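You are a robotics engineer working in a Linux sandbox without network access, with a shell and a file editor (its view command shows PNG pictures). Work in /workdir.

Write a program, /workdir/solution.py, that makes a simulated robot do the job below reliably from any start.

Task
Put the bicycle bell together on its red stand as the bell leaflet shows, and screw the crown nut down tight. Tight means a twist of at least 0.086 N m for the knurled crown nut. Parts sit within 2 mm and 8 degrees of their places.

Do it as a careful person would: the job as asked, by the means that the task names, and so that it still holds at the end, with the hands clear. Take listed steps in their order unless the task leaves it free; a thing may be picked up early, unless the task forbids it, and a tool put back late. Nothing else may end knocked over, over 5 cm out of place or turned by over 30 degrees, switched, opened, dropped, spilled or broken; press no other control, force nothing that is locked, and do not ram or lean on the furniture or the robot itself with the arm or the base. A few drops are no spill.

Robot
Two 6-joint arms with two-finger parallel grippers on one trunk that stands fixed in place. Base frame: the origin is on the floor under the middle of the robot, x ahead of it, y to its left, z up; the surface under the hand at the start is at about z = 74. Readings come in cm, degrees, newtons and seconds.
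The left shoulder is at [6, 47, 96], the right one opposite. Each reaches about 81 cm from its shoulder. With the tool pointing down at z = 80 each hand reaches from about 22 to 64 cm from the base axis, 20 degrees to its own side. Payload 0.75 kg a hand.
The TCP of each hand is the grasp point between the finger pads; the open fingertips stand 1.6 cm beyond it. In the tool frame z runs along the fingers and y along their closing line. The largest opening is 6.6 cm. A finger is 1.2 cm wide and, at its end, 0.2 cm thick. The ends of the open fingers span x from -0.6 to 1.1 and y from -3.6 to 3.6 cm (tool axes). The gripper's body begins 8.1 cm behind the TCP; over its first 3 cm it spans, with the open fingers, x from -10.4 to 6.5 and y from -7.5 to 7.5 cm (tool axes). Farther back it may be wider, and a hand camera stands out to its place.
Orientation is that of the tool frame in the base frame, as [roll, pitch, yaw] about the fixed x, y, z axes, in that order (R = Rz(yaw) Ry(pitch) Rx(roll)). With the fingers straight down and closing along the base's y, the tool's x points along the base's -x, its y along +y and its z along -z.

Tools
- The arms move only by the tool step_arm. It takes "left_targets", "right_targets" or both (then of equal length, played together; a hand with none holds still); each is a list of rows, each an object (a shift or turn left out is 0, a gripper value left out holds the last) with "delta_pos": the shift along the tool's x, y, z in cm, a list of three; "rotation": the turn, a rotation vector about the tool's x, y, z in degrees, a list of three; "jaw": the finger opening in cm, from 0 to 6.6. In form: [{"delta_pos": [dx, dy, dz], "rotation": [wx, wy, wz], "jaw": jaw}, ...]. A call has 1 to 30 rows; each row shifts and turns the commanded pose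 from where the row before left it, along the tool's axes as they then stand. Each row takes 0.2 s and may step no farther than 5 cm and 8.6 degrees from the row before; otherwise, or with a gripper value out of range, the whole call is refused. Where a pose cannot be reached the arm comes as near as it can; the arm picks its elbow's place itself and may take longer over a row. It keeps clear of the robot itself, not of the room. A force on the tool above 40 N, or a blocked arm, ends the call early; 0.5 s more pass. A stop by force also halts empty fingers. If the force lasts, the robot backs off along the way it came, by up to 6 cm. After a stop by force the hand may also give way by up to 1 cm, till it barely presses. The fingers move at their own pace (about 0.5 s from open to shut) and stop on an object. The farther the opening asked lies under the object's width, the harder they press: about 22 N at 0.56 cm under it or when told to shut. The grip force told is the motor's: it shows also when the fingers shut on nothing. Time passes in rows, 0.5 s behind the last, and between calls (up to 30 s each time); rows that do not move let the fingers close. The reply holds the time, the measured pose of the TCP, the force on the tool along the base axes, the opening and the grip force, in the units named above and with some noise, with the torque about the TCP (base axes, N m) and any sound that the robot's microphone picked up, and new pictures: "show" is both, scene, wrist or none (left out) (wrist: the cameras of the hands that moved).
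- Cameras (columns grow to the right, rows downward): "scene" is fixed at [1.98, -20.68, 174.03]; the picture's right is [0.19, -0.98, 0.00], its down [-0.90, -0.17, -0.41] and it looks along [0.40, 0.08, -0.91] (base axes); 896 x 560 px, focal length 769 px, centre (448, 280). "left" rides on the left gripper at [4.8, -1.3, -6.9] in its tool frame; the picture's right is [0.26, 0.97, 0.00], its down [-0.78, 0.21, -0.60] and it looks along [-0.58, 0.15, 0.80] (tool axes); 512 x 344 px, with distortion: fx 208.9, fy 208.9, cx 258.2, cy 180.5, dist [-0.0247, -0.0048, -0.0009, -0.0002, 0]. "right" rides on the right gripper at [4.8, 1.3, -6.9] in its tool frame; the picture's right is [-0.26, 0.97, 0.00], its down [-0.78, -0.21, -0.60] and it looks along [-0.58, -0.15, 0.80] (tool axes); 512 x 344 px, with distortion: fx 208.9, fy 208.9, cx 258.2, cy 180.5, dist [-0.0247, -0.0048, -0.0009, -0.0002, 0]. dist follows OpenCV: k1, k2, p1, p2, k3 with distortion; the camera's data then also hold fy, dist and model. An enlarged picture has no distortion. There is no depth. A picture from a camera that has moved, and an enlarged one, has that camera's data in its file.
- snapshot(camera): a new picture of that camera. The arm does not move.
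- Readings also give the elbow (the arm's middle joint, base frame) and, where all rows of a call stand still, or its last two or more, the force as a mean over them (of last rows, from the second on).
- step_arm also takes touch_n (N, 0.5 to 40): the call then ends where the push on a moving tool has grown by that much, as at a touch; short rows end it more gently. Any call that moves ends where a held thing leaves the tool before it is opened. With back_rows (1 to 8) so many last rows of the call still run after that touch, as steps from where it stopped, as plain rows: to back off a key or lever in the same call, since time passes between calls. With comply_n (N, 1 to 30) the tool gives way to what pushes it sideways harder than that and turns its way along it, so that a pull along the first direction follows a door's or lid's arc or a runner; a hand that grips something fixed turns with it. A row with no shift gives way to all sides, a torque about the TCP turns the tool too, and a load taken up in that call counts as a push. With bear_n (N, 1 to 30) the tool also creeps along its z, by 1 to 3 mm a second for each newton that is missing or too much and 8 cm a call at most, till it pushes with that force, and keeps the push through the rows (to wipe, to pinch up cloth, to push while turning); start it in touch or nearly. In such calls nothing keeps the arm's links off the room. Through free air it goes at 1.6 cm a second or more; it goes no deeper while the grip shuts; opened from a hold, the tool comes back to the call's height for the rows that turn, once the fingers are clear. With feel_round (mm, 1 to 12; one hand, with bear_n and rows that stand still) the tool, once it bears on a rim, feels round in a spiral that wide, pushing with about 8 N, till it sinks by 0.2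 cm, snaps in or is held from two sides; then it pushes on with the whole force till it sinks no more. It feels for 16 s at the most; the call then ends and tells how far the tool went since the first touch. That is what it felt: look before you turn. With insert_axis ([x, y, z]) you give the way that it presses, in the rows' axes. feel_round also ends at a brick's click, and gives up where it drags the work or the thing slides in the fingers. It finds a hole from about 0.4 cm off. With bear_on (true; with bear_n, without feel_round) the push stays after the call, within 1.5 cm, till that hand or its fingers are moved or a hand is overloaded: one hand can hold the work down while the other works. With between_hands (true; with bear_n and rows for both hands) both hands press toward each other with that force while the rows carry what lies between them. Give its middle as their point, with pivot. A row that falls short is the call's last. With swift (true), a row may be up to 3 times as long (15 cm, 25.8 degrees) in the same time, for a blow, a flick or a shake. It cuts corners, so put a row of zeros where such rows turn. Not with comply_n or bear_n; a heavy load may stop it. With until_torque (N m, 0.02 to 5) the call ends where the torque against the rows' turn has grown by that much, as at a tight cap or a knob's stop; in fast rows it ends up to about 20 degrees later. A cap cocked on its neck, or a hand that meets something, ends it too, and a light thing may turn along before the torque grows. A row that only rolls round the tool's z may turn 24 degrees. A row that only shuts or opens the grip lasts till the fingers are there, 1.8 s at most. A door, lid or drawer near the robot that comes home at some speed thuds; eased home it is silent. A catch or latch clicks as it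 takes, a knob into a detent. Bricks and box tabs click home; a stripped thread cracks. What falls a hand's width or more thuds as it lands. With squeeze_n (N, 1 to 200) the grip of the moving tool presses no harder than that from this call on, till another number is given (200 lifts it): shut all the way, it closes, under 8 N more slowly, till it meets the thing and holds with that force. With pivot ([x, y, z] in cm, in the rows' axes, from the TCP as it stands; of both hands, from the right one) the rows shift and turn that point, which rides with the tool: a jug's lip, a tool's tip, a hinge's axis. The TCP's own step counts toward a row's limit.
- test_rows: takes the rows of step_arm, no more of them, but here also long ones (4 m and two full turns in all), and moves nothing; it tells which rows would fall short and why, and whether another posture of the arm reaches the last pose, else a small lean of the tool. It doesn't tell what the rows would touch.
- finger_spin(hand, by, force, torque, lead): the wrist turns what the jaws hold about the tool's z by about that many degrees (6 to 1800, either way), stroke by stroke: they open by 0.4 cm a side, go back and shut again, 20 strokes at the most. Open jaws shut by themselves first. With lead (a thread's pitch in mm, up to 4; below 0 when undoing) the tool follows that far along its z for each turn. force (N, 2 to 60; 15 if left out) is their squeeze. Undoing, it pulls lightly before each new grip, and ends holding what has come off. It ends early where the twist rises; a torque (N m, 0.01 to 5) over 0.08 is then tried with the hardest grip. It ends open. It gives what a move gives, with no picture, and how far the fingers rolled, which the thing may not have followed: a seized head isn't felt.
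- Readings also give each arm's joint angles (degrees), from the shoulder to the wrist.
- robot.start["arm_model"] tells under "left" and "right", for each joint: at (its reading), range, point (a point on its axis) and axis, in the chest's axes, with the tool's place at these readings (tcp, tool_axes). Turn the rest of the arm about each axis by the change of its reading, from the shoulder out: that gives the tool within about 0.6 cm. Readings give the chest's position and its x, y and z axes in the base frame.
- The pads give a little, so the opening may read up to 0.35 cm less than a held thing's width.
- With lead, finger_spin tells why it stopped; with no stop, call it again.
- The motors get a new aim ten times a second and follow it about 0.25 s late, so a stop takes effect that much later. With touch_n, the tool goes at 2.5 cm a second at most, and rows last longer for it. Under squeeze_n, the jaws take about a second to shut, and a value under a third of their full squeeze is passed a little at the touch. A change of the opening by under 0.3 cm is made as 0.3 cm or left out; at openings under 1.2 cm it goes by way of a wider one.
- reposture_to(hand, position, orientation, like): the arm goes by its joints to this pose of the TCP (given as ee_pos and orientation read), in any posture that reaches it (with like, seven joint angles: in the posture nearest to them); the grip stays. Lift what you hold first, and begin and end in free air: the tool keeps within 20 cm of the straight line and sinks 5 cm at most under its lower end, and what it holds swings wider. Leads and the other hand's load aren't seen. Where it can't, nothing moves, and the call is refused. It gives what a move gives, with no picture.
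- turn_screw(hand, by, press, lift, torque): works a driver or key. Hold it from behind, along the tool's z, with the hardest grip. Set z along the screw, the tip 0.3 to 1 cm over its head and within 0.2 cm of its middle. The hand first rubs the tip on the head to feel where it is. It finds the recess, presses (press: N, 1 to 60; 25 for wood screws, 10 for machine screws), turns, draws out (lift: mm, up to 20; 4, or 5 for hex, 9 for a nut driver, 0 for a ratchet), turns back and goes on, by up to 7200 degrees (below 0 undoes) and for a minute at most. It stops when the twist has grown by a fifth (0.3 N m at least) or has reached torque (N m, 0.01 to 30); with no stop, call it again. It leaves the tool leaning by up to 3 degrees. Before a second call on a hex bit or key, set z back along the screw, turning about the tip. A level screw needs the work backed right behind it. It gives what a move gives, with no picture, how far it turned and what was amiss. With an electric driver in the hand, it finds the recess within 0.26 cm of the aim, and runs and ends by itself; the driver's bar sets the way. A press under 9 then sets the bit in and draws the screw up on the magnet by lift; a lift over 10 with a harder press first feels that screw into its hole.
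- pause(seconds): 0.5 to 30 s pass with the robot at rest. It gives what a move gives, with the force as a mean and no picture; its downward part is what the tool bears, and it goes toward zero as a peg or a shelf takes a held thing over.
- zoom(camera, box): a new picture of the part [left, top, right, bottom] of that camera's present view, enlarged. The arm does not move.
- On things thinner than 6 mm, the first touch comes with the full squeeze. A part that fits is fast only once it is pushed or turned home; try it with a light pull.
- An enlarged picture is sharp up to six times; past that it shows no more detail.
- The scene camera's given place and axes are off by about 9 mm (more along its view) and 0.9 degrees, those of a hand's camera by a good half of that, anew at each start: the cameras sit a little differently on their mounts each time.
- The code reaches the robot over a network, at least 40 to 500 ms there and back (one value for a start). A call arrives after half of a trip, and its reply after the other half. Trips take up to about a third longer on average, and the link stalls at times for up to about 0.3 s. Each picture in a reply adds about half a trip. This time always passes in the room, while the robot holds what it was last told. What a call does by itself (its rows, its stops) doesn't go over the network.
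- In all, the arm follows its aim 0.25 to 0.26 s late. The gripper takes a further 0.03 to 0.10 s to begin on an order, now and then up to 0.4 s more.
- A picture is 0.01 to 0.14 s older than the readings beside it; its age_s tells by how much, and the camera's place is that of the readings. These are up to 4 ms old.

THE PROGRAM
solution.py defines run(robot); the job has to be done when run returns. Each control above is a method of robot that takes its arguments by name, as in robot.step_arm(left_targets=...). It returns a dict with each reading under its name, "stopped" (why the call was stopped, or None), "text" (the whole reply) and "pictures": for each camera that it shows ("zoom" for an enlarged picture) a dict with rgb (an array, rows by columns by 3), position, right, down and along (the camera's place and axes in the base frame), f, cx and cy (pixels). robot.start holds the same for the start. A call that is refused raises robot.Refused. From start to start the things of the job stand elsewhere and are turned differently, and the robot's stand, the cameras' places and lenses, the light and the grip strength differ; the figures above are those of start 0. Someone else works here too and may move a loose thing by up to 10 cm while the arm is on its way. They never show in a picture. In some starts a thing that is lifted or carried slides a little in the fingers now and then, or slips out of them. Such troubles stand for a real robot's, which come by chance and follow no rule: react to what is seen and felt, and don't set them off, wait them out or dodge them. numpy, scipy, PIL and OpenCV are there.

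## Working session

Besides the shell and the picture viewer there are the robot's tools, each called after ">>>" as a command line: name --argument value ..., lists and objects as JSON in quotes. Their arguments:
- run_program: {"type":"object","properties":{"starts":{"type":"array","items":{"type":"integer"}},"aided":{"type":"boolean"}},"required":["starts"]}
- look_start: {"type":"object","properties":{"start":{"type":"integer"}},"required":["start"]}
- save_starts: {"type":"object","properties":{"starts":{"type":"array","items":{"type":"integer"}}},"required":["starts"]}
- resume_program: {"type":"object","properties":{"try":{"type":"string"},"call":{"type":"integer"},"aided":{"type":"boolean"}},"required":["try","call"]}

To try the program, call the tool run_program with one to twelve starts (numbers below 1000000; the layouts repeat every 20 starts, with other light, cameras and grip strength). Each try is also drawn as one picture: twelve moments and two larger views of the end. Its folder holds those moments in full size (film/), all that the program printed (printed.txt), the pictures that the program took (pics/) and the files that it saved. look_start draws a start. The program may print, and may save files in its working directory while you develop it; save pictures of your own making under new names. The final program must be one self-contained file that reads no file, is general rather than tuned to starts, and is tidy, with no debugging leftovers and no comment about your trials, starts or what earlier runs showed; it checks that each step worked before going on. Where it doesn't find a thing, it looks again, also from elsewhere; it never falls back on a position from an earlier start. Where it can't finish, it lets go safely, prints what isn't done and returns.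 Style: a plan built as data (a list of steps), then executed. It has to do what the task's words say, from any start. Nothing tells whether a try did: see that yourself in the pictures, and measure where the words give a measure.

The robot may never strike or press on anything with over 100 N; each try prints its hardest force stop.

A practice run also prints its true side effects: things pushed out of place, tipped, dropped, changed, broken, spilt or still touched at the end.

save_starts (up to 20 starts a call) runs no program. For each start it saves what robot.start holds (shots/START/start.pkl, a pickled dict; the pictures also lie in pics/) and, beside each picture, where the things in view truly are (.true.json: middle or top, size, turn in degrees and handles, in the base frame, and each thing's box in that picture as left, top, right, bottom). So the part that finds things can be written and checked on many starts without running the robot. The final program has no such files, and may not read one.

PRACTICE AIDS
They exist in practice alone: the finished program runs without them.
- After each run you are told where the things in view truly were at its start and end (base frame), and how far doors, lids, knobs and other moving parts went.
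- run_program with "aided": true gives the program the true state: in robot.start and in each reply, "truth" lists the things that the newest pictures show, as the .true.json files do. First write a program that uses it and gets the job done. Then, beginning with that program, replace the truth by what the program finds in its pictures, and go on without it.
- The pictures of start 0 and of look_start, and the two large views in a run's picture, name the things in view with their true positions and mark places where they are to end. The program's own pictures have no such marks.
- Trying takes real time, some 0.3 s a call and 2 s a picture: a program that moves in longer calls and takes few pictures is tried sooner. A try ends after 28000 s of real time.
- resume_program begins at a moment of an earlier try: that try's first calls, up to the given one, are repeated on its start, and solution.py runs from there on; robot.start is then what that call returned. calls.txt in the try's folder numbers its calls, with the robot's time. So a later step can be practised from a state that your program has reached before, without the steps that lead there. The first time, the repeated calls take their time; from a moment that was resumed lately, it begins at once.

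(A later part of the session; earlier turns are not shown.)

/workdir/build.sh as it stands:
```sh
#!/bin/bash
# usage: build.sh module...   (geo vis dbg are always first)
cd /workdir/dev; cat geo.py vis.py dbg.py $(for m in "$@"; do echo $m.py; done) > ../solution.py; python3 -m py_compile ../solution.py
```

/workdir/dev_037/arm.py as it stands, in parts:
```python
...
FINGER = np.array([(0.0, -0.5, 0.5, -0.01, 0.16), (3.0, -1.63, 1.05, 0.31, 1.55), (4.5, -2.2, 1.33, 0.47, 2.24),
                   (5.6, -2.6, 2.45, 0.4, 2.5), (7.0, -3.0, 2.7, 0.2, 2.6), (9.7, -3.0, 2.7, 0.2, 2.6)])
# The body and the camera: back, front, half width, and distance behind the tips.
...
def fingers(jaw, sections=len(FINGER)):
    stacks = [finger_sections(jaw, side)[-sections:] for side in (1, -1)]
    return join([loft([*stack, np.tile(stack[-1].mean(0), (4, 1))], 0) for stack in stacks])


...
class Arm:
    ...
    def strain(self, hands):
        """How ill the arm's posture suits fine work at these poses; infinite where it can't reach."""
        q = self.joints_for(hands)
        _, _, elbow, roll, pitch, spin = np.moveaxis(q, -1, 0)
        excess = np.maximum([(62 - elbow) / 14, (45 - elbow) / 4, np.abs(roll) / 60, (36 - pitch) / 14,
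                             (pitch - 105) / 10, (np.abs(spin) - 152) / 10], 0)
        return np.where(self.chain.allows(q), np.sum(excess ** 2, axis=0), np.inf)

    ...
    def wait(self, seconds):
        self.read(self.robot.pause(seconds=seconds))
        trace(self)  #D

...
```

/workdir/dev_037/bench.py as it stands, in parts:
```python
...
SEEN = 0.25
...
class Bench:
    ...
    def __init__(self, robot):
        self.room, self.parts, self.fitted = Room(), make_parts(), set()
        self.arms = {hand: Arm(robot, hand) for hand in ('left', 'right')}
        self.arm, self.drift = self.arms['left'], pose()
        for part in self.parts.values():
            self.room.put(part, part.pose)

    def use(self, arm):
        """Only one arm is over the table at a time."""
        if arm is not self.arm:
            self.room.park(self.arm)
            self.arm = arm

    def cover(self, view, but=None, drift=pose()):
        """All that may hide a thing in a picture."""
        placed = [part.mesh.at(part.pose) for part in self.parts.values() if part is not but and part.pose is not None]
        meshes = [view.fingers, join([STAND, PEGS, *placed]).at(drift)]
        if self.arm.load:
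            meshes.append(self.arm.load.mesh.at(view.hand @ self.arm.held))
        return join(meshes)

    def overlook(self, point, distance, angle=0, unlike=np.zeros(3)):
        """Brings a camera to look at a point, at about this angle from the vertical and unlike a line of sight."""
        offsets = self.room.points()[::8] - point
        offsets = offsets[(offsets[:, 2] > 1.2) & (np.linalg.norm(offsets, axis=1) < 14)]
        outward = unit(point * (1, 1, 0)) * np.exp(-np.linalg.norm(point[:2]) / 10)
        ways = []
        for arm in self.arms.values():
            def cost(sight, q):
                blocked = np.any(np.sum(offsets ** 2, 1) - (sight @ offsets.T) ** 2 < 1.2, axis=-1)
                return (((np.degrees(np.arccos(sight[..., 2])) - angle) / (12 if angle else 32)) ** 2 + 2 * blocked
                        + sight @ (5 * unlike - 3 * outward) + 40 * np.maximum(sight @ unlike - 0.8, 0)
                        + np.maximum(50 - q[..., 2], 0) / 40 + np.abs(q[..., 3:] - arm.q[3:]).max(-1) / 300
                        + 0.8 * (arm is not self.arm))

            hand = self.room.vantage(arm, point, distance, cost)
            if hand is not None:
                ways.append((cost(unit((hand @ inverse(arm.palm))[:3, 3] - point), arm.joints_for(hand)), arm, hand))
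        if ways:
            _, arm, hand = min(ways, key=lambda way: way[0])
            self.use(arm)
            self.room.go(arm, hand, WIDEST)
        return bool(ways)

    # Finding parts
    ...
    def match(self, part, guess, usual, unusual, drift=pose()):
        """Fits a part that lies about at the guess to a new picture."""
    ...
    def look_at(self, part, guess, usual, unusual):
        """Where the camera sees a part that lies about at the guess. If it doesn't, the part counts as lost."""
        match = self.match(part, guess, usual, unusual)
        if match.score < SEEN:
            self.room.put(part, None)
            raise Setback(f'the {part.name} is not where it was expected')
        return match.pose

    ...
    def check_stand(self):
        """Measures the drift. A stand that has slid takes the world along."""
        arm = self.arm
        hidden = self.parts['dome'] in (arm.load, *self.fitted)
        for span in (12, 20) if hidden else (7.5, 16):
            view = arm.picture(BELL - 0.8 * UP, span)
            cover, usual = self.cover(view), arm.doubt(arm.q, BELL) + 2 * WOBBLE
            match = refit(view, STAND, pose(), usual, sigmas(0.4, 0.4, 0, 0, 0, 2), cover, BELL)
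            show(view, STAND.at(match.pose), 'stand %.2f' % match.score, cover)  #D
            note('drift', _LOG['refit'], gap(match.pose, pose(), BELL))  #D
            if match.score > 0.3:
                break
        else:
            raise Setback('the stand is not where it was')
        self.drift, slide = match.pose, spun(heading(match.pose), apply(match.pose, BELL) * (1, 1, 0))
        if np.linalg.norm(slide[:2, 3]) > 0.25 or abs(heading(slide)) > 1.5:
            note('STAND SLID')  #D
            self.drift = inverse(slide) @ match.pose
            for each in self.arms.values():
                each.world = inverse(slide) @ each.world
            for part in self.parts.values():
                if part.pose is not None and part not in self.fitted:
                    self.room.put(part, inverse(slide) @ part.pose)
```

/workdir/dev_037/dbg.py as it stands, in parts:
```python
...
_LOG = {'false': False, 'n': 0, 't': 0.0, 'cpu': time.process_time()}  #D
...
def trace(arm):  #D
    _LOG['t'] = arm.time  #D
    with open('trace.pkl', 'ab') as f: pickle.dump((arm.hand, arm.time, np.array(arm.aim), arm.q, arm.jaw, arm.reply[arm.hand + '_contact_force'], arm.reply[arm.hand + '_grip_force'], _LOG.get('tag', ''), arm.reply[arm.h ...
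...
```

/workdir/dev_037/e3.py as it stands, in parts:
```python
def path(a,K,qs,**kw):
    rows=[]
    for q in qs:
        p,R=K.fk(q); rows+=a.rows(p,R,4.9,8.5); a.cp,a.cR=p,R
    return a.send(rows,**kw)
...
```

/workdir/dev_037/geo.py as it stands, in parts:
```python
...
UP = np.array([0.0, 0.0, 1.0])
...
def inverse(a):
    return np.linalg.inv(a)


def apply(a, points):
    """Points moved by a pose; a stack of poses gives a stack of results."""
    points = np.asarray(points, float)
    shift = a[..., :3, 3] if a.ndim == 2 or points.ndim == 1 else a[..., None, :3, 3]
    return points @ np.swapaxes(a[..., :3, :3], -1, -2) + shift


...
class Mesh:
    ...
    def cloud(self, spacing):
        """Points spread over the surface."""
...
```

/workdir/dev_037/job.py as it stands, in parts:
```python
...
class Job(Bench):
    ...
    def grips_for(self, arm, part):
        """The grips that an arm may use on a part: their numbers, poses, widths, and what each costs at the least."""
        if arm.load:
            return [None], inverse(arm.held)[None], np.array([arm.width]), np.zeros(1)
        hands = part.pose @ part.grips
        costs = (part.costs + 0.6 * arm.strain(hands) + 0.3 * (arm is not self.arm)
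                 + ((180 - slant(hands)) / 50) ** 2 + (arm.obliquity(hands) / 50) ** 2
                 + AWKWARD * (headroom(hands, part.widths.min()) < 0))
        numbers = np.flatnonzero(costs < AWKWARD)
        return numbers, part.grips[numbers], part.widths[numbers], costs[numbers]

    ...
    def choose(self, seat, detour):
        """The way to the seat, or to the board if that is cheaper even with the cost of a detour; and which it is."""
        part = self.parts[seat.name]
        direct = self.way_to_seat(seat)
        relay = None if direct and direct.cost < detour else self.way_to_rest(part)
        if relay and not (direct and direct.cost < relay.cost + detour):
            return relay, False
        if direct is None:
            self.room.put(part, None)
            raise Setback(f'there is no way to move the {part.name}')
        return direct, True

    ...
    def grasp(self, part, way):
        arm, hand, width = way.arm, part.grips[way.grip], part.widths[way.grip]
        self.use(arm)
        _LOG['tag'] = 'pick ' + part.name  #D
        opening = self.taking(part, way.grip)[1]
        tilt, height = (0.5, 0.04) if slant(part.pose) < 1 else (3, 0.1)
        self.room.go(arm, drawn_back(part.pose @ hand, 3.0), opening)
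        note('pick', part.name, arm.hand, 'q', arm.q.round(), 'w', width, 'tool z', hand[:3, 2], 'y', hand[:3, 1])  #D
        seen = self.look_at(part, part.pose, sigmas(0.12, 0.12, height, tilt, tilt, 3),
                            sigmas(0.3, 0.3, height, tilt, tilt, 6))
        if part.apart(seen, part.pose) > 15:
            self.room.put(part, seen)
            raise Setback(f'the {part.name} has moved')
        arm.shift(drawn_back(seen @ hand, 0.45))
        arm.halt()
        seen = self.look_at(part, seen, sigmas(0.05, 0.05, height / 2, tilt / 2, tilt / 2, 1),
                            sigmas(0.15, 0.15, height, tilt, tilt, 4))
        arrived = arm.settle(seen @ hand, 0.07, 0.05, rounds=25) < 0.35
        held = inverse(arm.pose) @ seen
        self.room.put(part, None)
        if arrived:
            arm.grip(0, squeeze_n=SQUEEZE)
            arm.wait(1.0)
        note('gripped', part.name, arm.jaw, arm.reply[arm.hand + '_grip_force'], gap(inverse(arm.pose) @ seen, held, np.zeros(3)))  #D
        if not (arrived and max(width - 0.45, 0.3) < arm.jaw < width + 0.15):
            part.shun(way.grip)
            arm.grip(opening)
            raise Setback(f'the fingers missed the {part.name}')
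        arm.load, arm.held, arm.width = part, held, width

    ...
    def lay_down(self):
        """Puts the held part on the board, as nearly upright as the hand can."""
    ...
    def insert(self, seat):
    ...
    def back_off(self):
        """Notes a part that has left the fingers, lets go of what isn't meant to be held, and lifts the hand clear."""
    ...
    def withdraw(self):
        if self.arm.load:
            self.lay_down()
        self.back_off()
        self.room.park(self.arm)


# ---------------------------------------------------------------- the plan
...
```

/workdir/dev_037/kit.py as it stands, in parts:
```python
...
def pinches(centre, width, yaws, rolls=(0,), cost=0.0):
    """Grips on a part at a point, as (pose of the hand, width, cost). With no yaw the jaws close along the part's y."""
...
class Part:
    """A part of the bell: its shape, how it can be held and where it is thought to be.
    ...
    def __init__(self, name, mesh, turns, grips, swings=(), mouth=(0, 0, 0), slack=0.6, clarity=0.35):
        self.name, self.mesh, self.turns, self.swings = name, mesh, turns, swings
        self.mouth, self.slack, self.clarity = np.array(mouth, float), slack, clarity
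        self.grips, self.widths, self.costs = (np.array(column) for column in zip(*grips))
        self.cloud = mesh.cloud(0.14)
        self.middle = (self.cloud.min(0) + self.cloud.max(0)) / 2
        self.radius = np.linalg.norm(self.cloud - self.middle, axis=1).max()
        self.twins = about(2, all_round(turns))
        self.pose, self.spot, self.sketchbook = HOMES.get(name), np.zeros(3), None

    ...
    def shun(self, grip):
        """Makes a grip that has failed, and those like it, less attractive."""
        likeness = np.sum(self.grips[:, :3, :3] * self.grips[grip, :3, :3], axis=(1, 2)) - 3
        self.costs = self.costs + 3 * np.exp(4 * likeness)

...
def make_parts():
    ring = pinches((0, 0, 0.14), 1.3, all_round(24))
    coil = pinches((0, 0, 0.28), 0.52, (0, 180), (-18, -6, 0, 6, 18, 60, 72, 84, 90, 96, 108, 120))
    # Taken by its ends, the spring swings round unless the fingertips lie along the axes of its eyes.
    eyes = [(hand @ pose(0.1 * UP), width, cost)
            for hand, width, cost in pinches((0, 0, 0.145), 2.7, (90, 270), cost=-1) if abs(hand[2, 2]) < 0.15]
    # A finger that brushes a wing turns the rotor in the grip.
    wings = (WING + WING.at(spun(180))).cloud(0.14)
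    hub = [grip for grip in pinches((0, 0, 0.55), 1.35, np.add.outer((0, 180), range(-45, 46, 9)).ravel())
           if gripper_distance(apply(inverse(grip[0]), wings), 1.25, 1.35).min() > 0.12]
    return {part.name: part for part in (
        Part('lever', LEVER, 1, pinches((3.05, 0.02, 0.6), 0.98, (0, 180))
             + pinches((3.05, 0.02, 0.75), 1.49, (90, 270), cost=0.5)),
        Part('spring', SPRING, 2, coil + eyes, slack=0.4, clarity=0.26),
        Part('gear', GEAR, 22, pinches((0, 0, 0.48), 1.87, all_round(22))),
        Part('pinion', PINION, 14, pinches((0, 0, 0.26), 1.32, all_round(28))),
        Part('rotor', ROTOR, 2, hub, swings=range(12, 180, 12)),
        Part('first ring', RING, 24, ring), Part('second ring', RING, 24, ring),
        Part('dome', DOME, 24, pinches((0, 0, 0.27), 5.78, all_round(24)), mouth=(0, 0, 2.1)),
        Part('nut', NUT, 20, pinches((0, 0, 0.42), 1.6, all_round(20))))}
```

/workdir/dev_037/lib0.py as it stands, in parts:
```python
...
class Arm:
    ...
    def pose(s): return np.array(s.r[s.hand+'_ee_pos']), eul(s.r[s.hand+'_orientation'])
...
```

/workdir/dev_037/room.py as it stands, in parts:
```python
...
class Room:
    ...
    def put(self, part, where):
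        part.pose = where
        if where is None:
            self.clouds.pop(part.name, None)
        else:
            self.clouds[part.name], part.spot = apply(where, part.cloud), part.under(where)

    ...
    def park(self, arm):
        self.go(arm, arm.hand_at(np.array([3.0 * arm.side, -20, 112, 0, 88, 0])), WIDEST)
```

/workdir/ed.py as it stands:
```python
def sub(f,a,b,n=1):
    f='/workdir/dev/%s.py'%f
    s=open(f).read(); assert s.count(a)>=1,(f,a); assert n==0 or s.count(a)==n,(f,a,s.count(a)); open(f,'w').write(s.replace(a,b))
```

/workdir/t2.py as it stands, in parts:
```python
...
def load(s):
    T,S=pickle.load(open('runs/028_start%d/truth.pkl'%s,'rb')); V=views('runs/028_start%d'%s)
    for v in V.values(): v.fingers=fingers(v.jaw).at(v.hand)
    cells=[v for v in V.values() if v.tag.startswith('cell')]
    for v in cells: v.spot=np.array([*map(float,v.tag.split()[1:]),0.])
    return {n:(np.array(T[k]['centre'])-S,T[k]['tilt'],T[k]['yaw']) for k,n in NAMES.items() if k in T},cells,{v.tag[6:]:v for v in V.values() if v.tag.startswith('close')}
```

```bash
cd /workdir && for s in 616 617; do sed -n '/===== spring/,/===== gear/p' runs/037_start$s/log.txt | grep -v "settled\|drift" | cut -c1-200 | head -40; echo; done
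```

```text
[503 47] ===== spring
[503 48] way spring seat 4.910 right tilt 6 [-0.126 -1.624]
[516 48] pick spring right q [ 19.  38.  90.  15.  44. 154.] w 0.520 tool z [ 0.208  0.102 -0.973] y [-0.    -0.995 -0.105]
[516 48] look spring 0.40/0.41 n210 [ 0.    -0.013  0.006 -0.02   0.029 -1.617]
[521 48] look spring 0.37/0.38 n239 [-0.015  0.002 -0.006  0.019 -0.031 -0.051]
[563 48] gripped spring 1.570 0.400 [ 0. -0.  0. -0. -0. -0.]
[564 48] SETBACK fit the spring the fingers missed the spring
[570 48] ===== spring
[582 51] EXAMINE spring merits [0.597 0.547] score 0.487 [  3.233 -27.103  -0.621] tilt 0 yaw 36 low -0.90 sights 0.51 | 11.0 t0 z-0.90, 10.9 t0 z-0.90, 10.8 t0 z-0.90, 10.8 t0 z-0.90, 10.8 t0 z-0.90,
[582 51]       truth return spring [  3.3 -27.1  -0.6] yaw -144.000 tilt 0
[582 51] way spring seat 7.814 right tilt 8 [-0.126 -1.624]
[582 52] way spring rest 4.075 right tilt 0 [-11.  -2.]
[591 52] pick spring right q [ 21.  32. 103.  19.  23. 150.] w 0.520 tool z [ 0.407 -0.    -0.914] y [-0. -1.  0.]
[591 52] look spring 0.43/0.46 n207 [-0.002  0.019  0.005  0.245 -0.021 -0.542]
[596 52] look spring 0.45/0.46 n242 [-0.003 -0.021  0.021  0.043  0.001  0.398]
[605 52] gripped spring 0.470 10.200 [-0.001  0.08   0.034 -0.042  0.195  0.096]
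[610 52] held spring 0.46/0.44 n190 [-0.037  0.014  0.006  1.731  2.368  1.024] jaw 0.470
[610 52] way spring seat 3.186 right tilt 11 [-0.126 -1.624]
[632 53] held spring 0.60/0.62 n190 [ 0.003  0.024  0.019 -0.931 -2.603  0.474] jaw 0.470
[632 53] hover q [  50.   48.   58.  -11.   52. -122.] oblique 15 release 0.167 0.987 moved 0.088
[642 55] held spring 0.62/0.63 n186 [ 0.001 -0.003  0.013 -0.601 -0.417 -0.176] jaw 0.470
[642 55] above [ 0.009 -0.    -0.09 ]
[679 57] held spring 0.55/0.58 n185 [-0.014 -0.021  0.018  1.663  0.893 -0.452] jaw 0.470
[679 57] engaged [0.001 0.027 0.015]
[686 57] released 0.940 [-0.072  0.054 -0.041  0.161  0.13  -0.018]
[694 59] look spring 0.36/0.37 n182 [ 0.013  0.002 -0.039 -0.01   0.353 -2.498]
[694 59] INSPECT spring [ 0.011  0.002 -0.039 -0.011  0.354 -2.498]
[694 59]       truth return spring [-0.1 -1.6  6.8] yaw -179.000 tilt 4
[694 59] ## step 6 calls None
[703 61] look lever 0.55/0.56 n247 [ 0.033 -0.027  0.009  1.359  0.472  2.328]
[703 61] INSPECT lever [-0.015  0.012  0.062  3.562 -2.989  1.471]
[703 61]       truth thumb lever [-2.5 -1.3  6.9] yaw -89.000 tilt 5
[703 61] ## step 7 calls None
[703 61] ===== gear

[733 67] ===== spring
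[733 69] way spring seat 11.103 left tilt 6 [-0.1   -1.617]
[733 70] way spring rest 6.736 left tilt 6 [ -0.972 -12.008]
[761 70] pick spring left q [-54.  49.  65.  -5.  62. 105.] w 0.520 tool z [-0.105 -0.104 -0.989] y [-0.    -0.995  0.105]
[761 70] look spring 0.38/0.39 n200 [ 0.059  0.019 -0.026  0.028 -0.034 -0.916]
[767 70] look spring 0.34/0.34 n167 [ 0.014  0.02  -0.004 -0.021  0.031  0.176]
[818 71] gripped spring 0.950 0.100 [ 0. -0.  0.  0. -0. -0.]
[819 71] SETBACK fit the spring the fingers missed the spring
[826 71] ===== spring
[842 77] EXAMINE spring merits [0.594 0.499] score 0.563 [-6.356 -9.895  0.279] tilt 0 yaw 20 low 0.00 sights 0.61 | 12.9 t0 z0.00, 12.8 t0 z0.00, 12.6 t0 z0.00, 12.5 t0 z0.00, 12.3 t0 z0.00,
[842 77]       truth return spring [-6.3 -9.9  0.3] yaw -159.000 tilt 0
[842 79] way spring seat 12.343 left tilt 6 [-0.1   -1.617]
[842 82] way spring rest 8.824 left tilt 0 [ -1. -12.]
[865 82] pick spring left q [-58.  47.  68.   8.  59. -83.] w 0.520 tool z [ 0.105 -0.104 -0.989] y [ 0.     0.995 -0.105]
[865 82] look spring 0.39/0.39 n197 [ 0.049 -0.008 -0.024 -0.093  0.128  1.315]
[872 83] look spring 0.32/0.33 n201 [ 0.001  0.004 -0.014 -0.012 -0.003  0.194]
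[884 83] gripped spring 0.490 9.500 [-0.021 -0.029 -0.032  0.039 -0.107  0.099]
[889 83] held spring 0.46/0.55 n118 d0.08 [-0.042  0.006  0.006  2.148  0.275  0.317] jaw 0.490
[889 83] way spring seat 6.336 left tilt 6 [-0.1   -1.617]
[909 85] held spring 0.52/0.57 n119 [ 0.006 -0.003 -0.005  0.624  0.777 -0.875] jaw 0.490
[909 85] hover q [-47.  54.  45.   5.  92. 128.] oblique 30 release 0.350 3.070 moved 0.039
[934 87] held spring 0.45/0.47 n120 [ 0.007  0.003 -0.008  0.731  0.869 -0.182] jaw 0.490
[934 87] above [ 0.027 -0.023 -0.056]
[1006 90] held spring 0.47/0.49 n118 [-0.01   0.001  0.008 -0.728 -1.711 -0.351] jaw 0.490
[1006 90] engaged [-0.034 -0.007  0.03 ]
[1015 90] released 0.950 [-0.033 -0.032  0.03  -0.159 -0.046 -0.267]
[1032 92] look spring 0.36/0.36 n182 [ 0.02  -0.017 -0.027  0.811  1.601  0.584]
[1032 92] INSPECT spring [ 0.012 -0.013 -0.027  0.812  1.601  0.584]
[1032 92]       truth return spring [-0.1 -1.7  6.8] yaw 1.000 tilt 5
[1032 92] ## step 6 calls None
[1042 94] look lever 0.60/0.59 n235 [-0.001  0.008  0.025  0.63   0.009  0.639]
[1042 94] INSPECT lever [-0.018  0.037  0.087  4.434 -2.351  1.984]
[1042 94]       truth thumb lever [-2.5 -1.4  6.9] yaw -88.000 tilt 5
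[1042 94] ## step 7 calls None
[1042 94] ===== gear
```

```bash
cd /workdir && grep "^\[56[0-9] \|^\[81[0-9] " runs/037_start616/log.txt runs/037_start617/log.txt | grep settled; cat > /tmp/tr2.py <<'E'
import pickle,sys,numpy as np
np.set_printoptions(precision=2,suppress=True,linewidth=200)
f=open('runs/%s/trace.pkl'%sys.argv[1],'rb')
while True:
    try: r=pickle.load(f)
    except EOFError: break
    if float(sys.argv[2])<=r[1]<=float(sys.argv[3]): print(r[0][0],r[1],r[3],'aim-q',r[2]-r[3],'jaw',r[4],r[5])
E
python3 /tmp/tr2.py 037_start616 516 565 | head -40; echo;  python3 /tmp/tr2.py 037_start617 761 820 | head -24
```

```text
runs/037_start616/log.txt:[563 48]    settled 24 slides left 0 aims 9 s 40 [-0.227 -0.041 -0.444 -0.439  0.699  0.271]
runs/037_start617/log.txt:[818 71]    settled 24 slides left 0 aims 8 s 48 [-0.218  0.245 -0.574  0.809  0.323 -0.103]
r 516.7 [ 19.29  37.5   89.65  15.3   44.15 154.33] aim-q [ 0.   -1.42 -0.27  0.07 -0.14  0.1 ] jaw 1.56 [-4.7, -2.0, -0.7]
r 519.6 [ 19.66  40.14  90.44  15.9   40.91 155.32] aim-q [ 0.14 -0.26  0.08  0.04 -0.55  0.36] jaw 1.57 [-0.3, -1.1, 8.0]
r 520.4 [ 19.67  40.13  90.47  15.91  40.87 155.32] aim-q [-0.01 -1.37 -0.31  0.05  0.02  0.01] jaw 1.57 [-2.2, -1.9, 0.4]
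r 521.5 [ 19.66  40.13  90.42  15.91  40.91 155.33] aim-q [-0.01 -1.38 -0.27  0.05 -0.01  0.01] jaw 1.56 [-3.2, -0.6, -0.3]
r 523.0 [ 19.66  40.12  90.4   15.91  40.91 155.33] aim-q [-0.01 -1.37 -0.25  0.05 -0.01  0.01] jaw 1.56 [-2.7, -1.5, -1.3]
r 523.8 [ 19.63  40.12  90.61  16.01  40.31 155.23] aim-q [ 0.24  0.32  0.03  0.12 -0.61  0.33] jaw 1.59 [-1.7, -2.9, 15.2]
r 524.9 [ 19.64  40.09  90.67  16.02  40.22 155.23] aim-q [ 0.22  0.34 -0.03  0.11 -0.52  0.33] jaw 1.59 [-2.9, -2.0, 14.6]
r 525.7 [ 19.63  40.21  90.38  16.02  40.22 155.12] aim-q [ 0.23  0.23 -0.62 -0.17 -0.52  0.44] jaw 1.56 [-11.9, -6.6, 11.0]
r 526.8 [ 19.62  40.25  90.31  16.05  40.2  155.15] aim-q [ 0.24  0.19 -0.55 -0.19 -0.5   0.41] jaw 1.56 [-10.8, -5.9, 10.5]
r 527.6 [ 19.62  40.25  90.36  16.01  40.05 155.11] aim-q [ 0.24  0.19  0.29 -0.15 -0.35  0.45] jaw 1.57 [3.0, -0.7, 12.0]
r 528.7 [ 19.6   40.24  90.44  16.14  39.92 155.03] aim-q [ 0.27  0.2   0.2  -0.28 -0.22  0.53] jaw 1.57 [4.4, -0.2, 13.3]
r 529.5 [ 19.59  40.2   90.49  16.2   39.89 155.11] aim-q [ 0.27  0.24  0.09 -0.34  0.38  0.45] jaw 1.57 [2.9, -1.3, 13.2]
r 530.5 [ 19.59  40.2   90.49  16.2   39.88 155.21] aim-q [ 0.27  0.24  0.09 -0.34  0.39  0.35] jaw 1.57 [3.2, -0.7, 12.6]
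r 531.4 [ 19.6   40.19  90.52  16.2   39.82 155.21] aim-q [ 0.04 -0.32 -0.03  0.05  0.04  0.01] jaw 1.57 [4.4, 0.2, 7.7]
r 533.4 [ 19.59  40.18  90.54  16.22  39.83 155.24] aim-q [ 0.04 -0.3  -0.05  0.04  0.04 -0.02] jaw 1.57 [4.8, 0.2, 8.2]
r 535.5 [ 19.6   40.15  90.61  16.23  39.71 155.23] aim-q [ 0.03 -0.27 -0.12  0.02  0.15 -0.01] jaw 1.56 [3.5, 1.3, 7.2]
r 536.3 [ 19.6   40.15  90.61  16.23  39.71 155.23] aim-q [ 0.03 -0.33 -0.    0.06 -0.02  0.01] jaw 1.56 [3.3, 1.1, 6.8]
r 538.4 [ 19.6   40.13  90.63  16.23  39.7  155.23] aim-q [ 0.03 -0.31 -0.02  0.06 -0.01  0.01] jaw 1.56 [4.2, 0.6, 7.2]
r 540.5 [ 19.59  40.13  90.63  16.29  39.7  155.21] aim-q [ 0.05 -0.31 -0.02 -0.   -0.01  0.03] jaw 1.56 [3.1, 0.3, 5.6]
r 541.3 [ 19.59  40.12  90.66  16.29  39.64 155.21] aim-q [ 0.02 -0.32 -0.03  0.05  0.04  0.01] jaw 1.56 [2.4, 0.2, 7.6]
r 543.4 [ 19.6   40.1   90.71  16.29  39.61 155.21] aim-q [ 0.02 -0.3  -0.08  0.05  0.07  0.01] jaw 1.56 [2.8, 0.2, 6.7]
r 545.5 [ 19.6   40.1   90.71  16.29  39.61 155.21] aim-q [ 0.02 -0.3  -0.08  0.05  0.07  0.01] jaw 1.56 [2.2, 0.6, 6.5]
r 546.3 [ 19.6   40.1   90.71  16.29  39.61 155.21] aim-q [ 0.03 -0.33 -0.    0.06 -0.02  0.01] jaw 1.56 [2.2, -0.9, 6.5]
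r 548.4 [ 19.6   40.1   90.71  16.29  39.61 155.21] aim-q [ 0.03 -0.33 -0.    0.06 -0.02  0.01] jaw 1.56 [1.8, 0.0, 6.0]
r 549.3 [ 19.6   40.1   90.71  16.29  39.61 155.21] aim-q [ 0.03 -0.33 -0.    0.06 -0.02  0.01] jaw 1.56 [1.0, -0.8, 7.2]
r 551.6 [ 19.6   40.1   90.71  16.29  39.61 155.21] aim-q [ 0.03 -0.33 -0.    0.06 -0.02  0.01] jaw 1.56 [1.8, 0.1, 5.6]
r 552.4 [ 19.6   40.09  90.74  16.29  39.55 155.21] aim-q [ 0.03 -0.32 -0.03  0.05  0.04  0.01] jaw 1.56 [1.2, -0.1, 6.1]
r 554.5 [ 19.61  40.09  90.75  16.3   39.53 155.2 ] aim-q [ 0.03 -0.31 -0.04  0.05  0.07  0.02] jaw 1.56 [1.5, 0.3, 6.1]
r 555.3 [ 19.61  40.09  90.75  16.3   39.53 155.2 ] aim-q [ 0.02 -0.33 -0.    0.06 -0.02  0.01] jaw 1.56 [0.8, 0.4, 6.3]
r 557.4 [ 19.6   40.09  90.75  16.32  39.53 155.23] aim-q [ 0.02 -0.33 -0.    0.04 -0.01 -0.02] jaw 1.57 [0.9, -0.7, 5.6]
r 558.2 [ 19.6   40.09  90.75  16.32  39.53 155.23] aim-q [ 0.02 -0.33 -0.    0.06 -0.02  0.01] jaw 1.57 [1.7, 0.4, 6.0]
r 560.3 [ 19.6   40.09  90.75  16.32  39.53 155.23] aim-q [ 0.02 -0.33 -0.    0.06 -0.02  0.01] jaw 1.57 [1.4, 0.8, 6.1]
r 561.1 [ 19.6   40.09  90.75  16.32  39.53 155.23] aim-q [ 0.02 -0.33 -0.    0.06 -0.02  0.01] jaw 1.57 [0.8, 0.4, 5.3]
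r 563.2 [ 19.6   40.09  90.75  16.32  39.53 155.23] aim-q [ 0.02 -0.33 -0.    0.06 -0.02  0.01] jaw 1.57 [1.4, 0.4, 5.5]
r 564.4 [ 19.6   40.09  90.75  16.32  39.53 155.23] aim-q [ 0.02 -0.33 -0.    0.06 -0.02  0.01] jaw 1.57 [0.7, -0.8, 6.8]

l 761.4 [-54.27  48.6   64.9   -4.73  62.28 105.47] aim-q [ 0.   -1.64 -0.23 -0.05 -0.   -0.01] jaw 0.95 [2.1, -3.3, -0.6]
l 765.0 [-54.13  51.39  64.69  -4.93  59.58 107.09] aim-q [ 0.09 -0.2  -0.99 -0.13 -0.08  0.03] jaw 0.95 [-7.6, 10.1, 3.7]
l 766.0 [-54.13  51.41  64.6   -4.93  59.6  107.09] aim-q [-0.01 -1.61 -0.24 -0.06 -0.03 -0.01] jaw 0.95 [-1.5, 2.4, -1.5]
l 767.3 [-54.12  51.4   64.58  -4.93  59.6  107.09] aim-q [-0.01 -1.6  -0.23 -0.06 -0.03 -0.01] jaw 0.95 [-0.8, 2.2, -0.4]
l 769.5 [-54.13  51.4   64.53  -4.94  59.62 107.09] aim-q [-0.01 -1.6  -0.18 -0.05 -0.05 -0.01] jaw 0.95 [-0.8, 1.2, -0.8]
l 770.5 [-54.13  51.57  64.25  -4.95  59.24 107.09] aim-q [-0.21  0.21 -0.67 -0.05 -0.19 -0.33] jaw 0.9 [-10.7, 14.0, 8.5]
l 771.9 [-54.11  51.64  64.12  -5.01  59.25 107.1 ] aim-q [-0.23  0.14 -0.54  0.   -0.19 -0.34] jaw 0.92 [-8.8, 11.3, 6.9]
l 773.0 [-54.11  51.65  64.11  -5.    59.34 107.  ] aim-q [-0.23  0.13  0.41  0.14  0.28 -0.24] jaw 1.01 [3.8, -4.0, 9.5]
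l 774.3 [-54.12  51.63  64.13  -4.94  59.35 106.89] aim-q [-0.22  0.14  0.38  0.08  0.27 -0.12] jaw 1.01 [2.8, -0.6, 7.6]
l 775.3 [-54.12  51.64  64.1   -4.94  59.41 106.99] aim-q [-0.22  0.13  0.42 -0.08 -0.09  0.06] jaw 0.99 [2.1, 0.1, 8.7]
l 776.7 [-54.12  51.64  64.1   -4.94  59.41 106.99] aim-q [-0.22  0.13  0.42 -0.08 -0.09  0.06] jaw 0.99 [1.9, -1.2, 9.4]
l 777.7 [-54.14  51.56  64.32  -4.93  59.03 106.98] aim-q [-0.2   0.22  0.2  -0.07  0.03 -0.22] jaw 0.94 [6.3, -6.6, 13.3]
l 779.1 [-54.15  51.55  64.33  -4.92  59.03 106.98] aim-q [-0.19  0.23  0.19 -0.08  0.02 -0.22] jaw 0.94 [5.9, -5.6, 13.6]
l 780.1 [-54.11  51.54  64.33  -5.04  59.05 106.97] aim-q [-0.14 -0.43 -0.09  0.06 -0.03 -0.  ] jaw 0.94 [-0.7, 2.7, 6.2]
l 782.5 [-54.09  51.54  64.33  -5.12  59.06 107.  ] aim-q [-0.17 -0.43 -0.09  0.15 -0.04 -0.03] jaw 0.94 [0.2, 1.1, 6.1]
l 784.8 [-54.08  51.54  64.34  -5.12  59.06 107.  ] aim-q [-0.17 -0.43 -0.1   0.14 -0.04 -0.03] jaw 0.95 [0.0, 1.5, 5.1]
l 787.1 [-54.08  51.54  64.34  -5.12  59.06 107.  ] aim-q [-0.17 -0.43 -0.1   0.14 -0.04 -0.03] jaw 0.95 [-0.3, 0.8, 5.3]
l 788.1 [-54.08  51.54  64.34  -5.12  59.06 107.  ] aim-q [-0.11 -0.44 -0.09 -0.06 -0.02 -0.01] jaw 0.95 [0.4, 0.5, 5.5]
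l 790.5 [-54.08  51.55  64.31  -5.12  59.12 107.  ] aim-q [-0.11 -0.45 -0.05 -0.06 -0.07 -0.01] jaw 0.95 [1.9, 0.7, 4.6]
l 792.8 [-54.08  51.55  64.31  -5.12  59.12 107.  ] aim-q [-0.11 -0.45 -0.05 -0.06 -0.07 -0.01] jaw 0.95 [0.2, 0.3, 5.4]
l 793.8 [-54.08  51.55  64.31  -5.12  59.12 107.  ] aim-q [-0.11 -0.44 -0.09 -0.06 -0.01 -0.01] jaw 0.95 [0.1, -0.4, 3.9]
l 796.1 [-54.08  51.55  64.31  -5.12  59.12 107.  ] aim-q [-0.11 -0.44 -0.09 -0.06 -0.01 -0.01] jaw 0.95 [0.1, 0.8, 4.7]
l 797.2 [-54.08  51.55  64.31  -5.12  59.12 107.  ] aim-q [-0.11 -0.44 -0.09 -0.06 -0.01 -0.01] jaw 0.95 [-0.1, 0.8, 5.6]
l 799.5 [-54.08  51.55  64.31  -5.12  59.12 107.  ] aim-q [-0.11 -0.44 -0.09 -0.06 -0.01 -0.01] jaw 0.95 [-0.5, 1.0, 5.4]
```

```bash
cd /workdir && cat > /tmp/e.py <<'E'
import sys; sys.path.insert(0,'/workdir')
from ed import sub
sub('arm', """                   (5.6, -2.6, 2.45, 0.4, 2.5), (7.0, -3.0, 2.7, 0.2, 2.6), (9.7, -3.0, 2.7, 0.2, 2.6)])""",
"""                   (5.6, -2.6, 2.45, 0.4, 2.5), *((behind, -3.0, 2.7, 0.2, 2.6) for behind in (7.0, 8.2, 9.7))])""")
sub('kit', """    eyes = [(hand @ pose(0.1 * UP), width, cost)""", """    eyes = [(hand @ pose(0.22 * UP), width, cost)""")
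sub('kit', """for hand, width, cost in pinches((0, 0, 0.145), 2.7, (90, 270), cost=-1) if""", """for hand, width, cost in pinches((0, 0, 0.145), 2.7, (90, 270), cost=-2) if""")
sub('kit', """        self.cloud = mesh.cloud(0.14)
""", """        # The camera can't see a mouth that lies behind the fingers.
        self.costs += 3 * np.maximum(-apply(inverse(self.grips), self.mouth)[:, 0] - 1, 0) ** 2
        self.grudges, self.cloud = np.zeros(len(grips)), mesh.cloud(0.14)
""")
sub('kit', """        self.costs = self.costs + 3 * np.exp(4 * likeness)""", """        self.grudges = 0.8 * self.grudges + 2.5 * np.exp(4 * likeness)""")
sub('bench', """        if match.score < SEEN:
            self.room.put(part, None)""", """        if match.score < 0.7 * part.clarity:
            self.room.put(part, None)""")
sub('bench', """        self.arm, self.drift = self.arms['left'], pose()
""", """        self.arm, self.drift, self.last_grip = self.arms['left'], pose(), None
""")
sub('job', """        costs = (part.costs + 0.6 * arm.strain(hands)""", """        costs = (part.costs + part.grudges + 0.6 * arm.strain(hands)""")
sub('job', """        if direct is None:
            self.room.put(part, None)
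""", """        if direct is None:
            self.room.put(part, None)
            part.grudges[:] = 0
""")
sub('job', """        self.use(arm)
        _LOG['tag'] = 'pick ' + part.name  #D
""", """        self.use(arm)
        self.last_grip = part, way.grip
        _LOG['tag'] = 'pick ' + part.name  #D
""")
sub('job', """            part.shun(way.grip)
""", "")
sub('job', """        arm = self.arm
        arm.wait(1.0)
        if arm.load and""", """        arm = self.arm
        if self.last_grip:
            Part.shun(*self.last_grip)
            self.last_grip = None
        arm.wait(1.0)
        if arm.load and""")
sub('job', """        if self.arm.load:
            self.lay_down()
        self.back_off()
        self.room.park(self.arm)""", """        self.back_off()
        if self.arm.load:
            self.lay_down()
        self.room.park(self.arm)""")
sub('job', "tries=9", "tries=20")
E
python3 /tmp/e.py && cat fake.py allplan.sh; for d in runs/03[3-7]_*; do grep -h "held lever" $d/log.txt 2>/dev/null| head -1 | cut -c1-60 | sed "s|^|${d#runs/} |"; done
```

```text
# planner check on the true layouts, with nominal calibration
import pickle,numpy as np,os,json,glob,sys,time
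os.makedirs('/tmp/w',exist_ok=True); os.chdir('/tmp/w')
exec(open('/workdir/solution.py').read())
LAST=[0]
def note(*a):
    if a[0]=='way': LAST[0]=a[3]
NAMES={'thumb lever':'lever','return spring':'spring','chrome dome':'dome','knurled crown nut':'nut'}
def from_truth(part,t,S):
    off={'lever':46.3}.get(part.name,0)
    c=apply(spun(-off),part.cloud); c=(c.min(0)+c.max(0))/2
    w=pose(np.array(t['centre'])-S)@spun(t['yaw'])@pose(-c)@spun(-off)
    if t['tilt']>60: w=w@pose(part.middle)@about(0,t['tilt'])@pose(-part.middle)
    low=apply(w,part.cloud); return raised(w,(floor(low).max() if w[2,3]<.6 else .9)-low[:,2].min())
def setup(s):
    class R: start=pickle.load(open('/workdir/shots/%d/start.pkl'%s,'rb'))
    T={}
    for f in sorted(glob.glob('/workdir/shots/%d/pics/*.true.json'%s)):
        d=json.load(open(f)); d=d if isinstance(d,list) else d.get('things',d)
        for t in d: T.setdefault(t['name'],t)
    S=np.array(T['bell stand']['centre'])*(1,1,0)+(0,0,74.9)
    job=Job(R)
    for a in job.arms.values(): a.errors[12:15]=WORKPLACE-S
    for k,n in NAMES.items():
        if k in T: job.room.put(job.parts[n],from_truth(job.parts[n],T[k],S))
    return job,S
if __name__=='__main__':
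  for s in map(int,sys.argv[2:]):
    job,S=setup(s); print('start',s,S[:2])
    for name,f,*a in PLAN:
        if f is not Job.mount or name.startswith('check'): continue
        seat=a[0]; part=job.parts[seat.name]; t=time.time()
        for k in range(3):
            if part.pose is None or (sys.argv[1]!='all' and part.name not in sys.argv[1].split(',')): break
            try: way,direct=job.choose(seat,(7,10,14)[k])
            except Setback: print('  ',part.name,'NONE'); break
            kind='seat' if direct else 'REST'; LAST[0]=way.cost
            _,arm,grip,tg=way; g=part.grips[grip]; h=tg@g
            print('   %-11s'%part.name,kind,'%.1f'%LAST[0],arm.hand[0],'w',part.widths[grip],'pick',arm.joints_for(part.pose@g).round().astype(int),'place',arm.joints_for(h).round().astype(int),'obl %d tilt %d roll %d left %d'%(arm.obliquity(h),180-slant(h),np.degrees(np.arcsin(h[2,1])),slant(tg)),np.round(job.letting_go(part,h,part.widths[grip],seat.heights),2),tg[:2,3].round(),'%.1fs'%(time.time()-t))
            if kind=='seat': break
            job.room.put(part,spun(heading(tg),(*tg[:2,3],0)) if slant(tg)<50 else tg)
        job.room.put(part,seat.pose)
#!/bin/bash
export OMP_NUM_THREADS=1 OPENBLAS_NUM_THREADS=1
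(python3 fake.py $1 0 1 2 3 4 5 6 7 8 9 > /tmp/f1.txt & python3 fake.py $1 10 11 12 13 14 15 16 17 18 19 > /tmp/f2.txt; wait); cat /tmp/f1.txt /tmp/f2.txt | sed -E 's/\[ +/[/g; s/ +/ /g' | awk '/^start/{printf "\n%s %s%s%s:", $2,$3,$4,$5; next} {n=$1; k=2; if($2=="ring"){k=3}; i=index($0,"place"); split(substr($0,i+7),a," "); printf " %s %s%s%s e%s;", substr(n,1,3), ($k=="seat"?"":$k" "), $(k+1), $(k+2), a[3]}'; echo
033_start402 [385 44] held lever 0.52/0.53 n197 [ 0.053 -0.01  -0.004  0.
033_start407 [420 43] held lever 0.64/0.66 n285 [-0.001 -0.019 -0.047  0.
033_start409 [350 44] held lever 0.70/0.70 n255 [-0.006  0.025  0.008 -0.
033_start410 [374 45] held lever 0.47/0.48 n179 [ 0.034 -0.044 -0.042  0.
033_start411 [359 44] held lever 0.63/0.64 n256 [ 0.049 -0.013  0.004 -0.
033_start415 [375 45] held lever 0.59/0.60 n210 [ 0.02   0.016  0.008 -0.
033_start416 [406 44] held lever 0.49/0.57 n66 [-0.135 -0.055 -0.026  1.1
033_start417 [391 44] held lever 0.76/0.77 n210 [ 0.058  0.016  0.057 -0.
035_start501 [526 73] held lever 0.35/0.35 n234 [ 0.014  0.025  0.022 -1.
035_start503 [503 74] held lever 0.70/0.71 n293 [-0.012 -0.029  0.013 -0.
035_start504 [506 75] held lever 0.58/0.59 n297 [ 0.057 -0.024  0.027  0.
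035_start505 [549 75] held lever 0.53/0.55 n69 [-0.035  0.003 -0.002  0.4
035_start506 [535 77] held lever 0.67/0.70 n270 [-0.014 -0.004 -0.012  0.
035_start508 [416 76] held lever 0.65/0.65 n279 [ 0.004 -0.027 -0.013  0.
035_start510 [405 75] held lever 0.49/0.51 n185 [-0.012 -0.005  0.005 -0.
035_start512 [448 77] held lever 0.53/0.53 n214 [-0.012 -0.009 -0.027 -0.
035_start513 [485 83] held lever 0.54/0.54 n218 [ 0.005 -0.001 -0.011 -0.
035_start514 [410 79] held lever 0.32/0.33 n54 [-0.014 -0.034 -0.033 -0.8
035_start518 [490 89] held lever 0.54/0.53 n241 [ 0.014  0.013  0.009 -0.
035_start519 [482 97] held lever 0.53/0.54 n194 [ 0.021 -0.025 -0.028  0.
037_start600 [464 41] held lever 0.65/0.64 n229 [-0.003 -0.017 -0.005 -0.
037_start602 [391 42] held lever 0.50/0.50 n225 [ 0.01  -0.034 -0.043  0.
037_start604 [400 44] held lever 0.59/0.60 n289 [ 0.065 -0.021  0.065  0.
037_start605 [374 42] held lever 0.56/0.60 n93 [-0.024  0.009 -0.02   0.7
037_start607 [391 45] held lever 0.64/0.66 n279 [-0.008 -0.06  -0.043  1.
037_start609 [407 42] held lever 0.59/0.64 n118 d0.09 [-0.028  0.018  0.0
037_start610 [362 42] held lever 0.52/0.57 n103 [-0.079 -0.03  -0.075  0.
037_start611 [418 43] held lever 0.64/0.64 n245 [-0.059  0.008 -0.011 -1.
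037_start614 [466 47] held lever 0.20/0.22 n91 [-0.027 -0.017 -0.009 -0.3
037_start615 [410 42] held lever 0.69/0.69 n236 [ 0.033 -0.005  0.035 -0.
037_start616 [415 43] held lever 0.52/0.50 n175 [-0.017 -0.027 -0.004 -0.
037_start617 [551 56] held lever 0.67/0.72 n183 [ 0.073 -0.005  0.005  0.
```

```bash
cd /workdir && ./build.sh arm kit find room cal bench job && sed -i "s/tg\[:2,3\].round(),'%.1fs'/tg[:2,3].round(),'mouth',apply(inverse(g),part.mouth).round(1),'%.1fs'/" fake.py && ./allplan.sh lever,spring >/dev/null; cat /tmp/f1.txt /tmp/f2.txt | sed -E 's/\[ +/[/g; s/ +/ /g' | grep -v spring | paste - - | cut -c1-230 | head -30; cat /tmp/f1.txt /tmp/f2.txt | sed -E 's/\[ +/[/g; s/ +/ /g' | grep  "spring\|start" | cut -c1-30 | tr '\n' ' '
```

```text
start 0 [44. -4.]	 lever seat 1.8 r w 1.49 pick [27 49 75 -24 67 -57] place [40 44 70 26 70 76] obl 8 tilt 24 roll 0 left 0 [0.32 0.08] [-2. -1.] mouth [-0.3 3. 0.7] 0.2s
start 1 [44. 1.]	 lever seat 3.7 r w 1.49 pick [51 37 93 3 45 154] place [55 53 48 -6 80 -77] obl 22 tilt 6 roll 0 left 0 [0.32 0.08] [-2. -1.] mouth [-0.1 -3. 0.7] 0.7s
start 2 [44. -4.]	 lever seat 1.7 r w 1.49 pick [17 52 68 11 82 24] place [59 48 63 -24 78 -68] obl 7 tilt 24 roll 0 left 0 [0.32 0.08] [-2. -1.] mouth [-0.3 -3. 0.7] 0.1s
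start 3 [39. 6.]	 lever seat 1.0 l w 0.98 pick [-35 54 61 -20 60 -99] place [-64 47 62 18 77 68] obl 12 tilt 17 roll 0 left 0 [0.32 0.08] [-2. -1.] mouth [2.7 -0. 1.5] 0.1s
start 4 [44. -4.]	 lever seat 8.7 r w 1.49 pick [42 60 47 -12 58 39] place [56 45 65 -18 74 108] obl 46 tilt 18 roll 0 left 0 [0.32 0.08] [-2. -1.] mouth [0.5 3. 0.7] 0.6s
start 5 [49. 1.]	 lever REST 1.7 r w 0.98 pick [36 29 112 -9 40 -74] place [53 51 65 5 60 133] obl 22 tilt 6 roll 0 left 0 [0.32 0.08] [-11. 1.] mouth [2.7 -0. 0.9] 0.2s
 lever seat 4.6 r w 0.98 pick [44 45 88 53 37 85] place [51 36 90 -13 18 -162] obl 11 tilt 35 roll 0 left 0 [0.32 0.08] [-2. -1.] mouth [2.1 -0. 2.3] 0.3s	start 6 [49. 6.]
 lever seat 2.8 r w 0.98 pick [65 52 70 -26 76 -49] place [54 45 70 -9 36 -164] obl 7 tilt 30 roll 0 left 0 [0.32 0.08] [-2. -1.] mouth [2.3 -0. 2. ] 0.0s	start 7 [39. 6.]
 lever seat 1.2 r w 0.98 pick [50 45 81 -23 67 -52] place [63 38 82 -12 38 -153] obl 8 tilt 24 roll 0 left 0 [0.32 0.08] [-2. -1.] mouth [2.5 -0. 1.8] 0.1s	start 8 [44. 6.]
 lever seat 1.9 r w 0.98 pick [30 59 55 1 90 2] place [58 42 73 -9 42 -161] obl 7 tilt 24 roll 0 left 0 [0.32 0.08] [-2. -1.] mouth [2.5 -0. 1.8] 0.0s	start 9 [44. -4.]
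 lever seat 2.0 l w 1.49 pick [-29 48 77 -26 74 -45] place [-60 46 69 11 37 159] obl 7 tilt 30 roll 0 left 0 [0.32 0.08] [-2. -1.] mouth [-0.4 -3. 0.6] 0.0s	start 10 [44. -4.]
 lever seat 4.9 r w 1.49 pick [28 37 102 42 48 64] place [37 45 70 32 72 72] obl 7 tilt 30 roll 0 left 0 [0.32 0.08] [-2. -1.] mouth [-0.4 3. 0.7] 1.1s	start 11 [44. -4.]
 lever seat 2.1 l w 1.49 pick [-32 47 80 -38 40 -102] place [-60 46 69 11 37 159] obl 8 tilt 30 roll 0 left 0 [0.32 0.08] [-2. -1.] mouth [-0.4 -3. 0.6] 0.1s	start 12 [44. 6.]
 lever REST 0.9 r w 0.98 pick [45 23 121 0 36 -147] place [59 51 66 0 64 136] obl 27 tilt 0 roll 0 left 0 [0.32 0.08] [-11. -3.] mouth [3. -0. 0.6] 0.1s	 lever seat 1.7 r w 0.98 pick [50 42 90 42 37 94] place [58 40 80 -14 32 -155
start 13 [39. 1.]	 lever seat 2.2 r w 1.49 pick [46 31 106 0 55 -1] place [62 48 59 -12 77 -69] obl 16 tilt 12 roll 0 left 0 [0.32 0.08] [-2. -1.] mouth [-0.2 -3. 0.7] 0.1s
start 14 [39. -9.]	 lever seat 1.9 r w 1.49 pick [66 55 60 -15 77 -50] place [41 30 93 21 59 76] obl 12 tilt 17 roll 0 left 0 [0.32 0.08] [-2. -1.] mouth [-0.2 3. 0.7] 0.1s
start 15 [44. -4.]	 lever seat 2.4 l w 1.49 pick [-27 48 77 -36 58 -74] place [-60 46 68 11 38 159] obl 7 tilt 30 roll 0 left 0 [0.32 0.08] [-2. -1.] mouth [-0.6 -3. 0.6] 0.1s
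start 16 [49. 1.]	 lever seat 4.4 r w 0.98 pick [12 47 83 32 73 44] place [51 36 90 -13 18 -162] obl 11 tilt 35 roll 0 left 0 [0.32 0.08] [-2. -1.] mouth [2.1 -0. 2.3] 0.0s
start 17 [44. 11.]	 lever REST 6.0 r w 1.49 pick [19 42 100 71 38 61] place [34 53 77 61 55 -114] obl 75 tilt 48 roll 0 left 0 [0.32 0.08] [2. -14.] mouth [0.5 -3. 0.5] 0.1s
 lever seat 1.6 r w 0.98 pick [57 44 87 -38 30 -113] place [61 48 64 -14 40 -154] obl 7 tilt 30 roll 0 left 0 [0.32 0.08] [-2. -1.] mouth [2.3 -0. 2. ] 0.2s	start 18 [39. -9.]
 lever seat 2.1 r w 1.49 pick [17 32 107 22 29 126] place [41 30 93 21 59 76] obl 13 tilt 17 roll 0 left 0 [0.32 0.08] [-2. -1.] mouth [-0.2 3. 0.7] 0.1s	start 19 [44. -4.]
 lever seat 2.1 r w 1.49 pick [60 50 67 7 73 29] place [55 44 66 -12 72 -75] obl 17 tilt 12 roll 0 left 0 [0.32 0.08] [-2. -1.] mouth [-0.2 -3. 0.7] 0.2s	
start 0 [44. -4.]  spring seat 4.1 r w 0.52 pick start 1 [44. 1.]  spring REST 0.9 l w 0.52 pick  spring seat 4.5 l w 0.52 pick start 2 [44. -4.]  spring seat 4.1 r w 0.52 pick start 3 [39. 6.]  spring seat 5.4 l w 0.52 pick start 4 [44. -4.]  spring seat 4.8 r w 0.52 pick start 5 [49. 1.]  spring seat 4.2 r w 0.52 pick start 6 [49. 6.]  spring seat 3.4 l w 0.52 pick start 7 [39. 6.]  spring seat 9.6 r w 0.52 pick start 8 [44. 6.]  spring seat 4.2 r w 0.52 pick start 9 [44. -4.]  spring REST 14.6 r w 2.7 pick  spring REST 7.9 l w 2.7 pick   spring seat 4.1 r w 0.52 pick start 10 [44. -4.]  spring seat 4.2 r w 0.52 pick start 11 [44. -4.]  spring seat 3.9 r w 0.52 pick start 12 [44. 6.]  spring seat 4.3 r w 0.52 pick start 13 [39. 1.]  spring seat 4.9 r w 0.52 pick start 14 [39. -9.]  spring seat 3.7 r w 0.52 pick start 15 [44. -4.]  spring seat 4.1 r w 0.52 pick start 16 [49. 1.]  spring seat 6.3 r w 0.52 pick start 17 [44. 11.]  spring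 seat 9.3 l w 0.52 pick start 18 [39. -9.]  spring seat 3.9 r w 0.52 pick start 19 [44. -4.]  spring seat 8.7 r w 0.52 pick 
```

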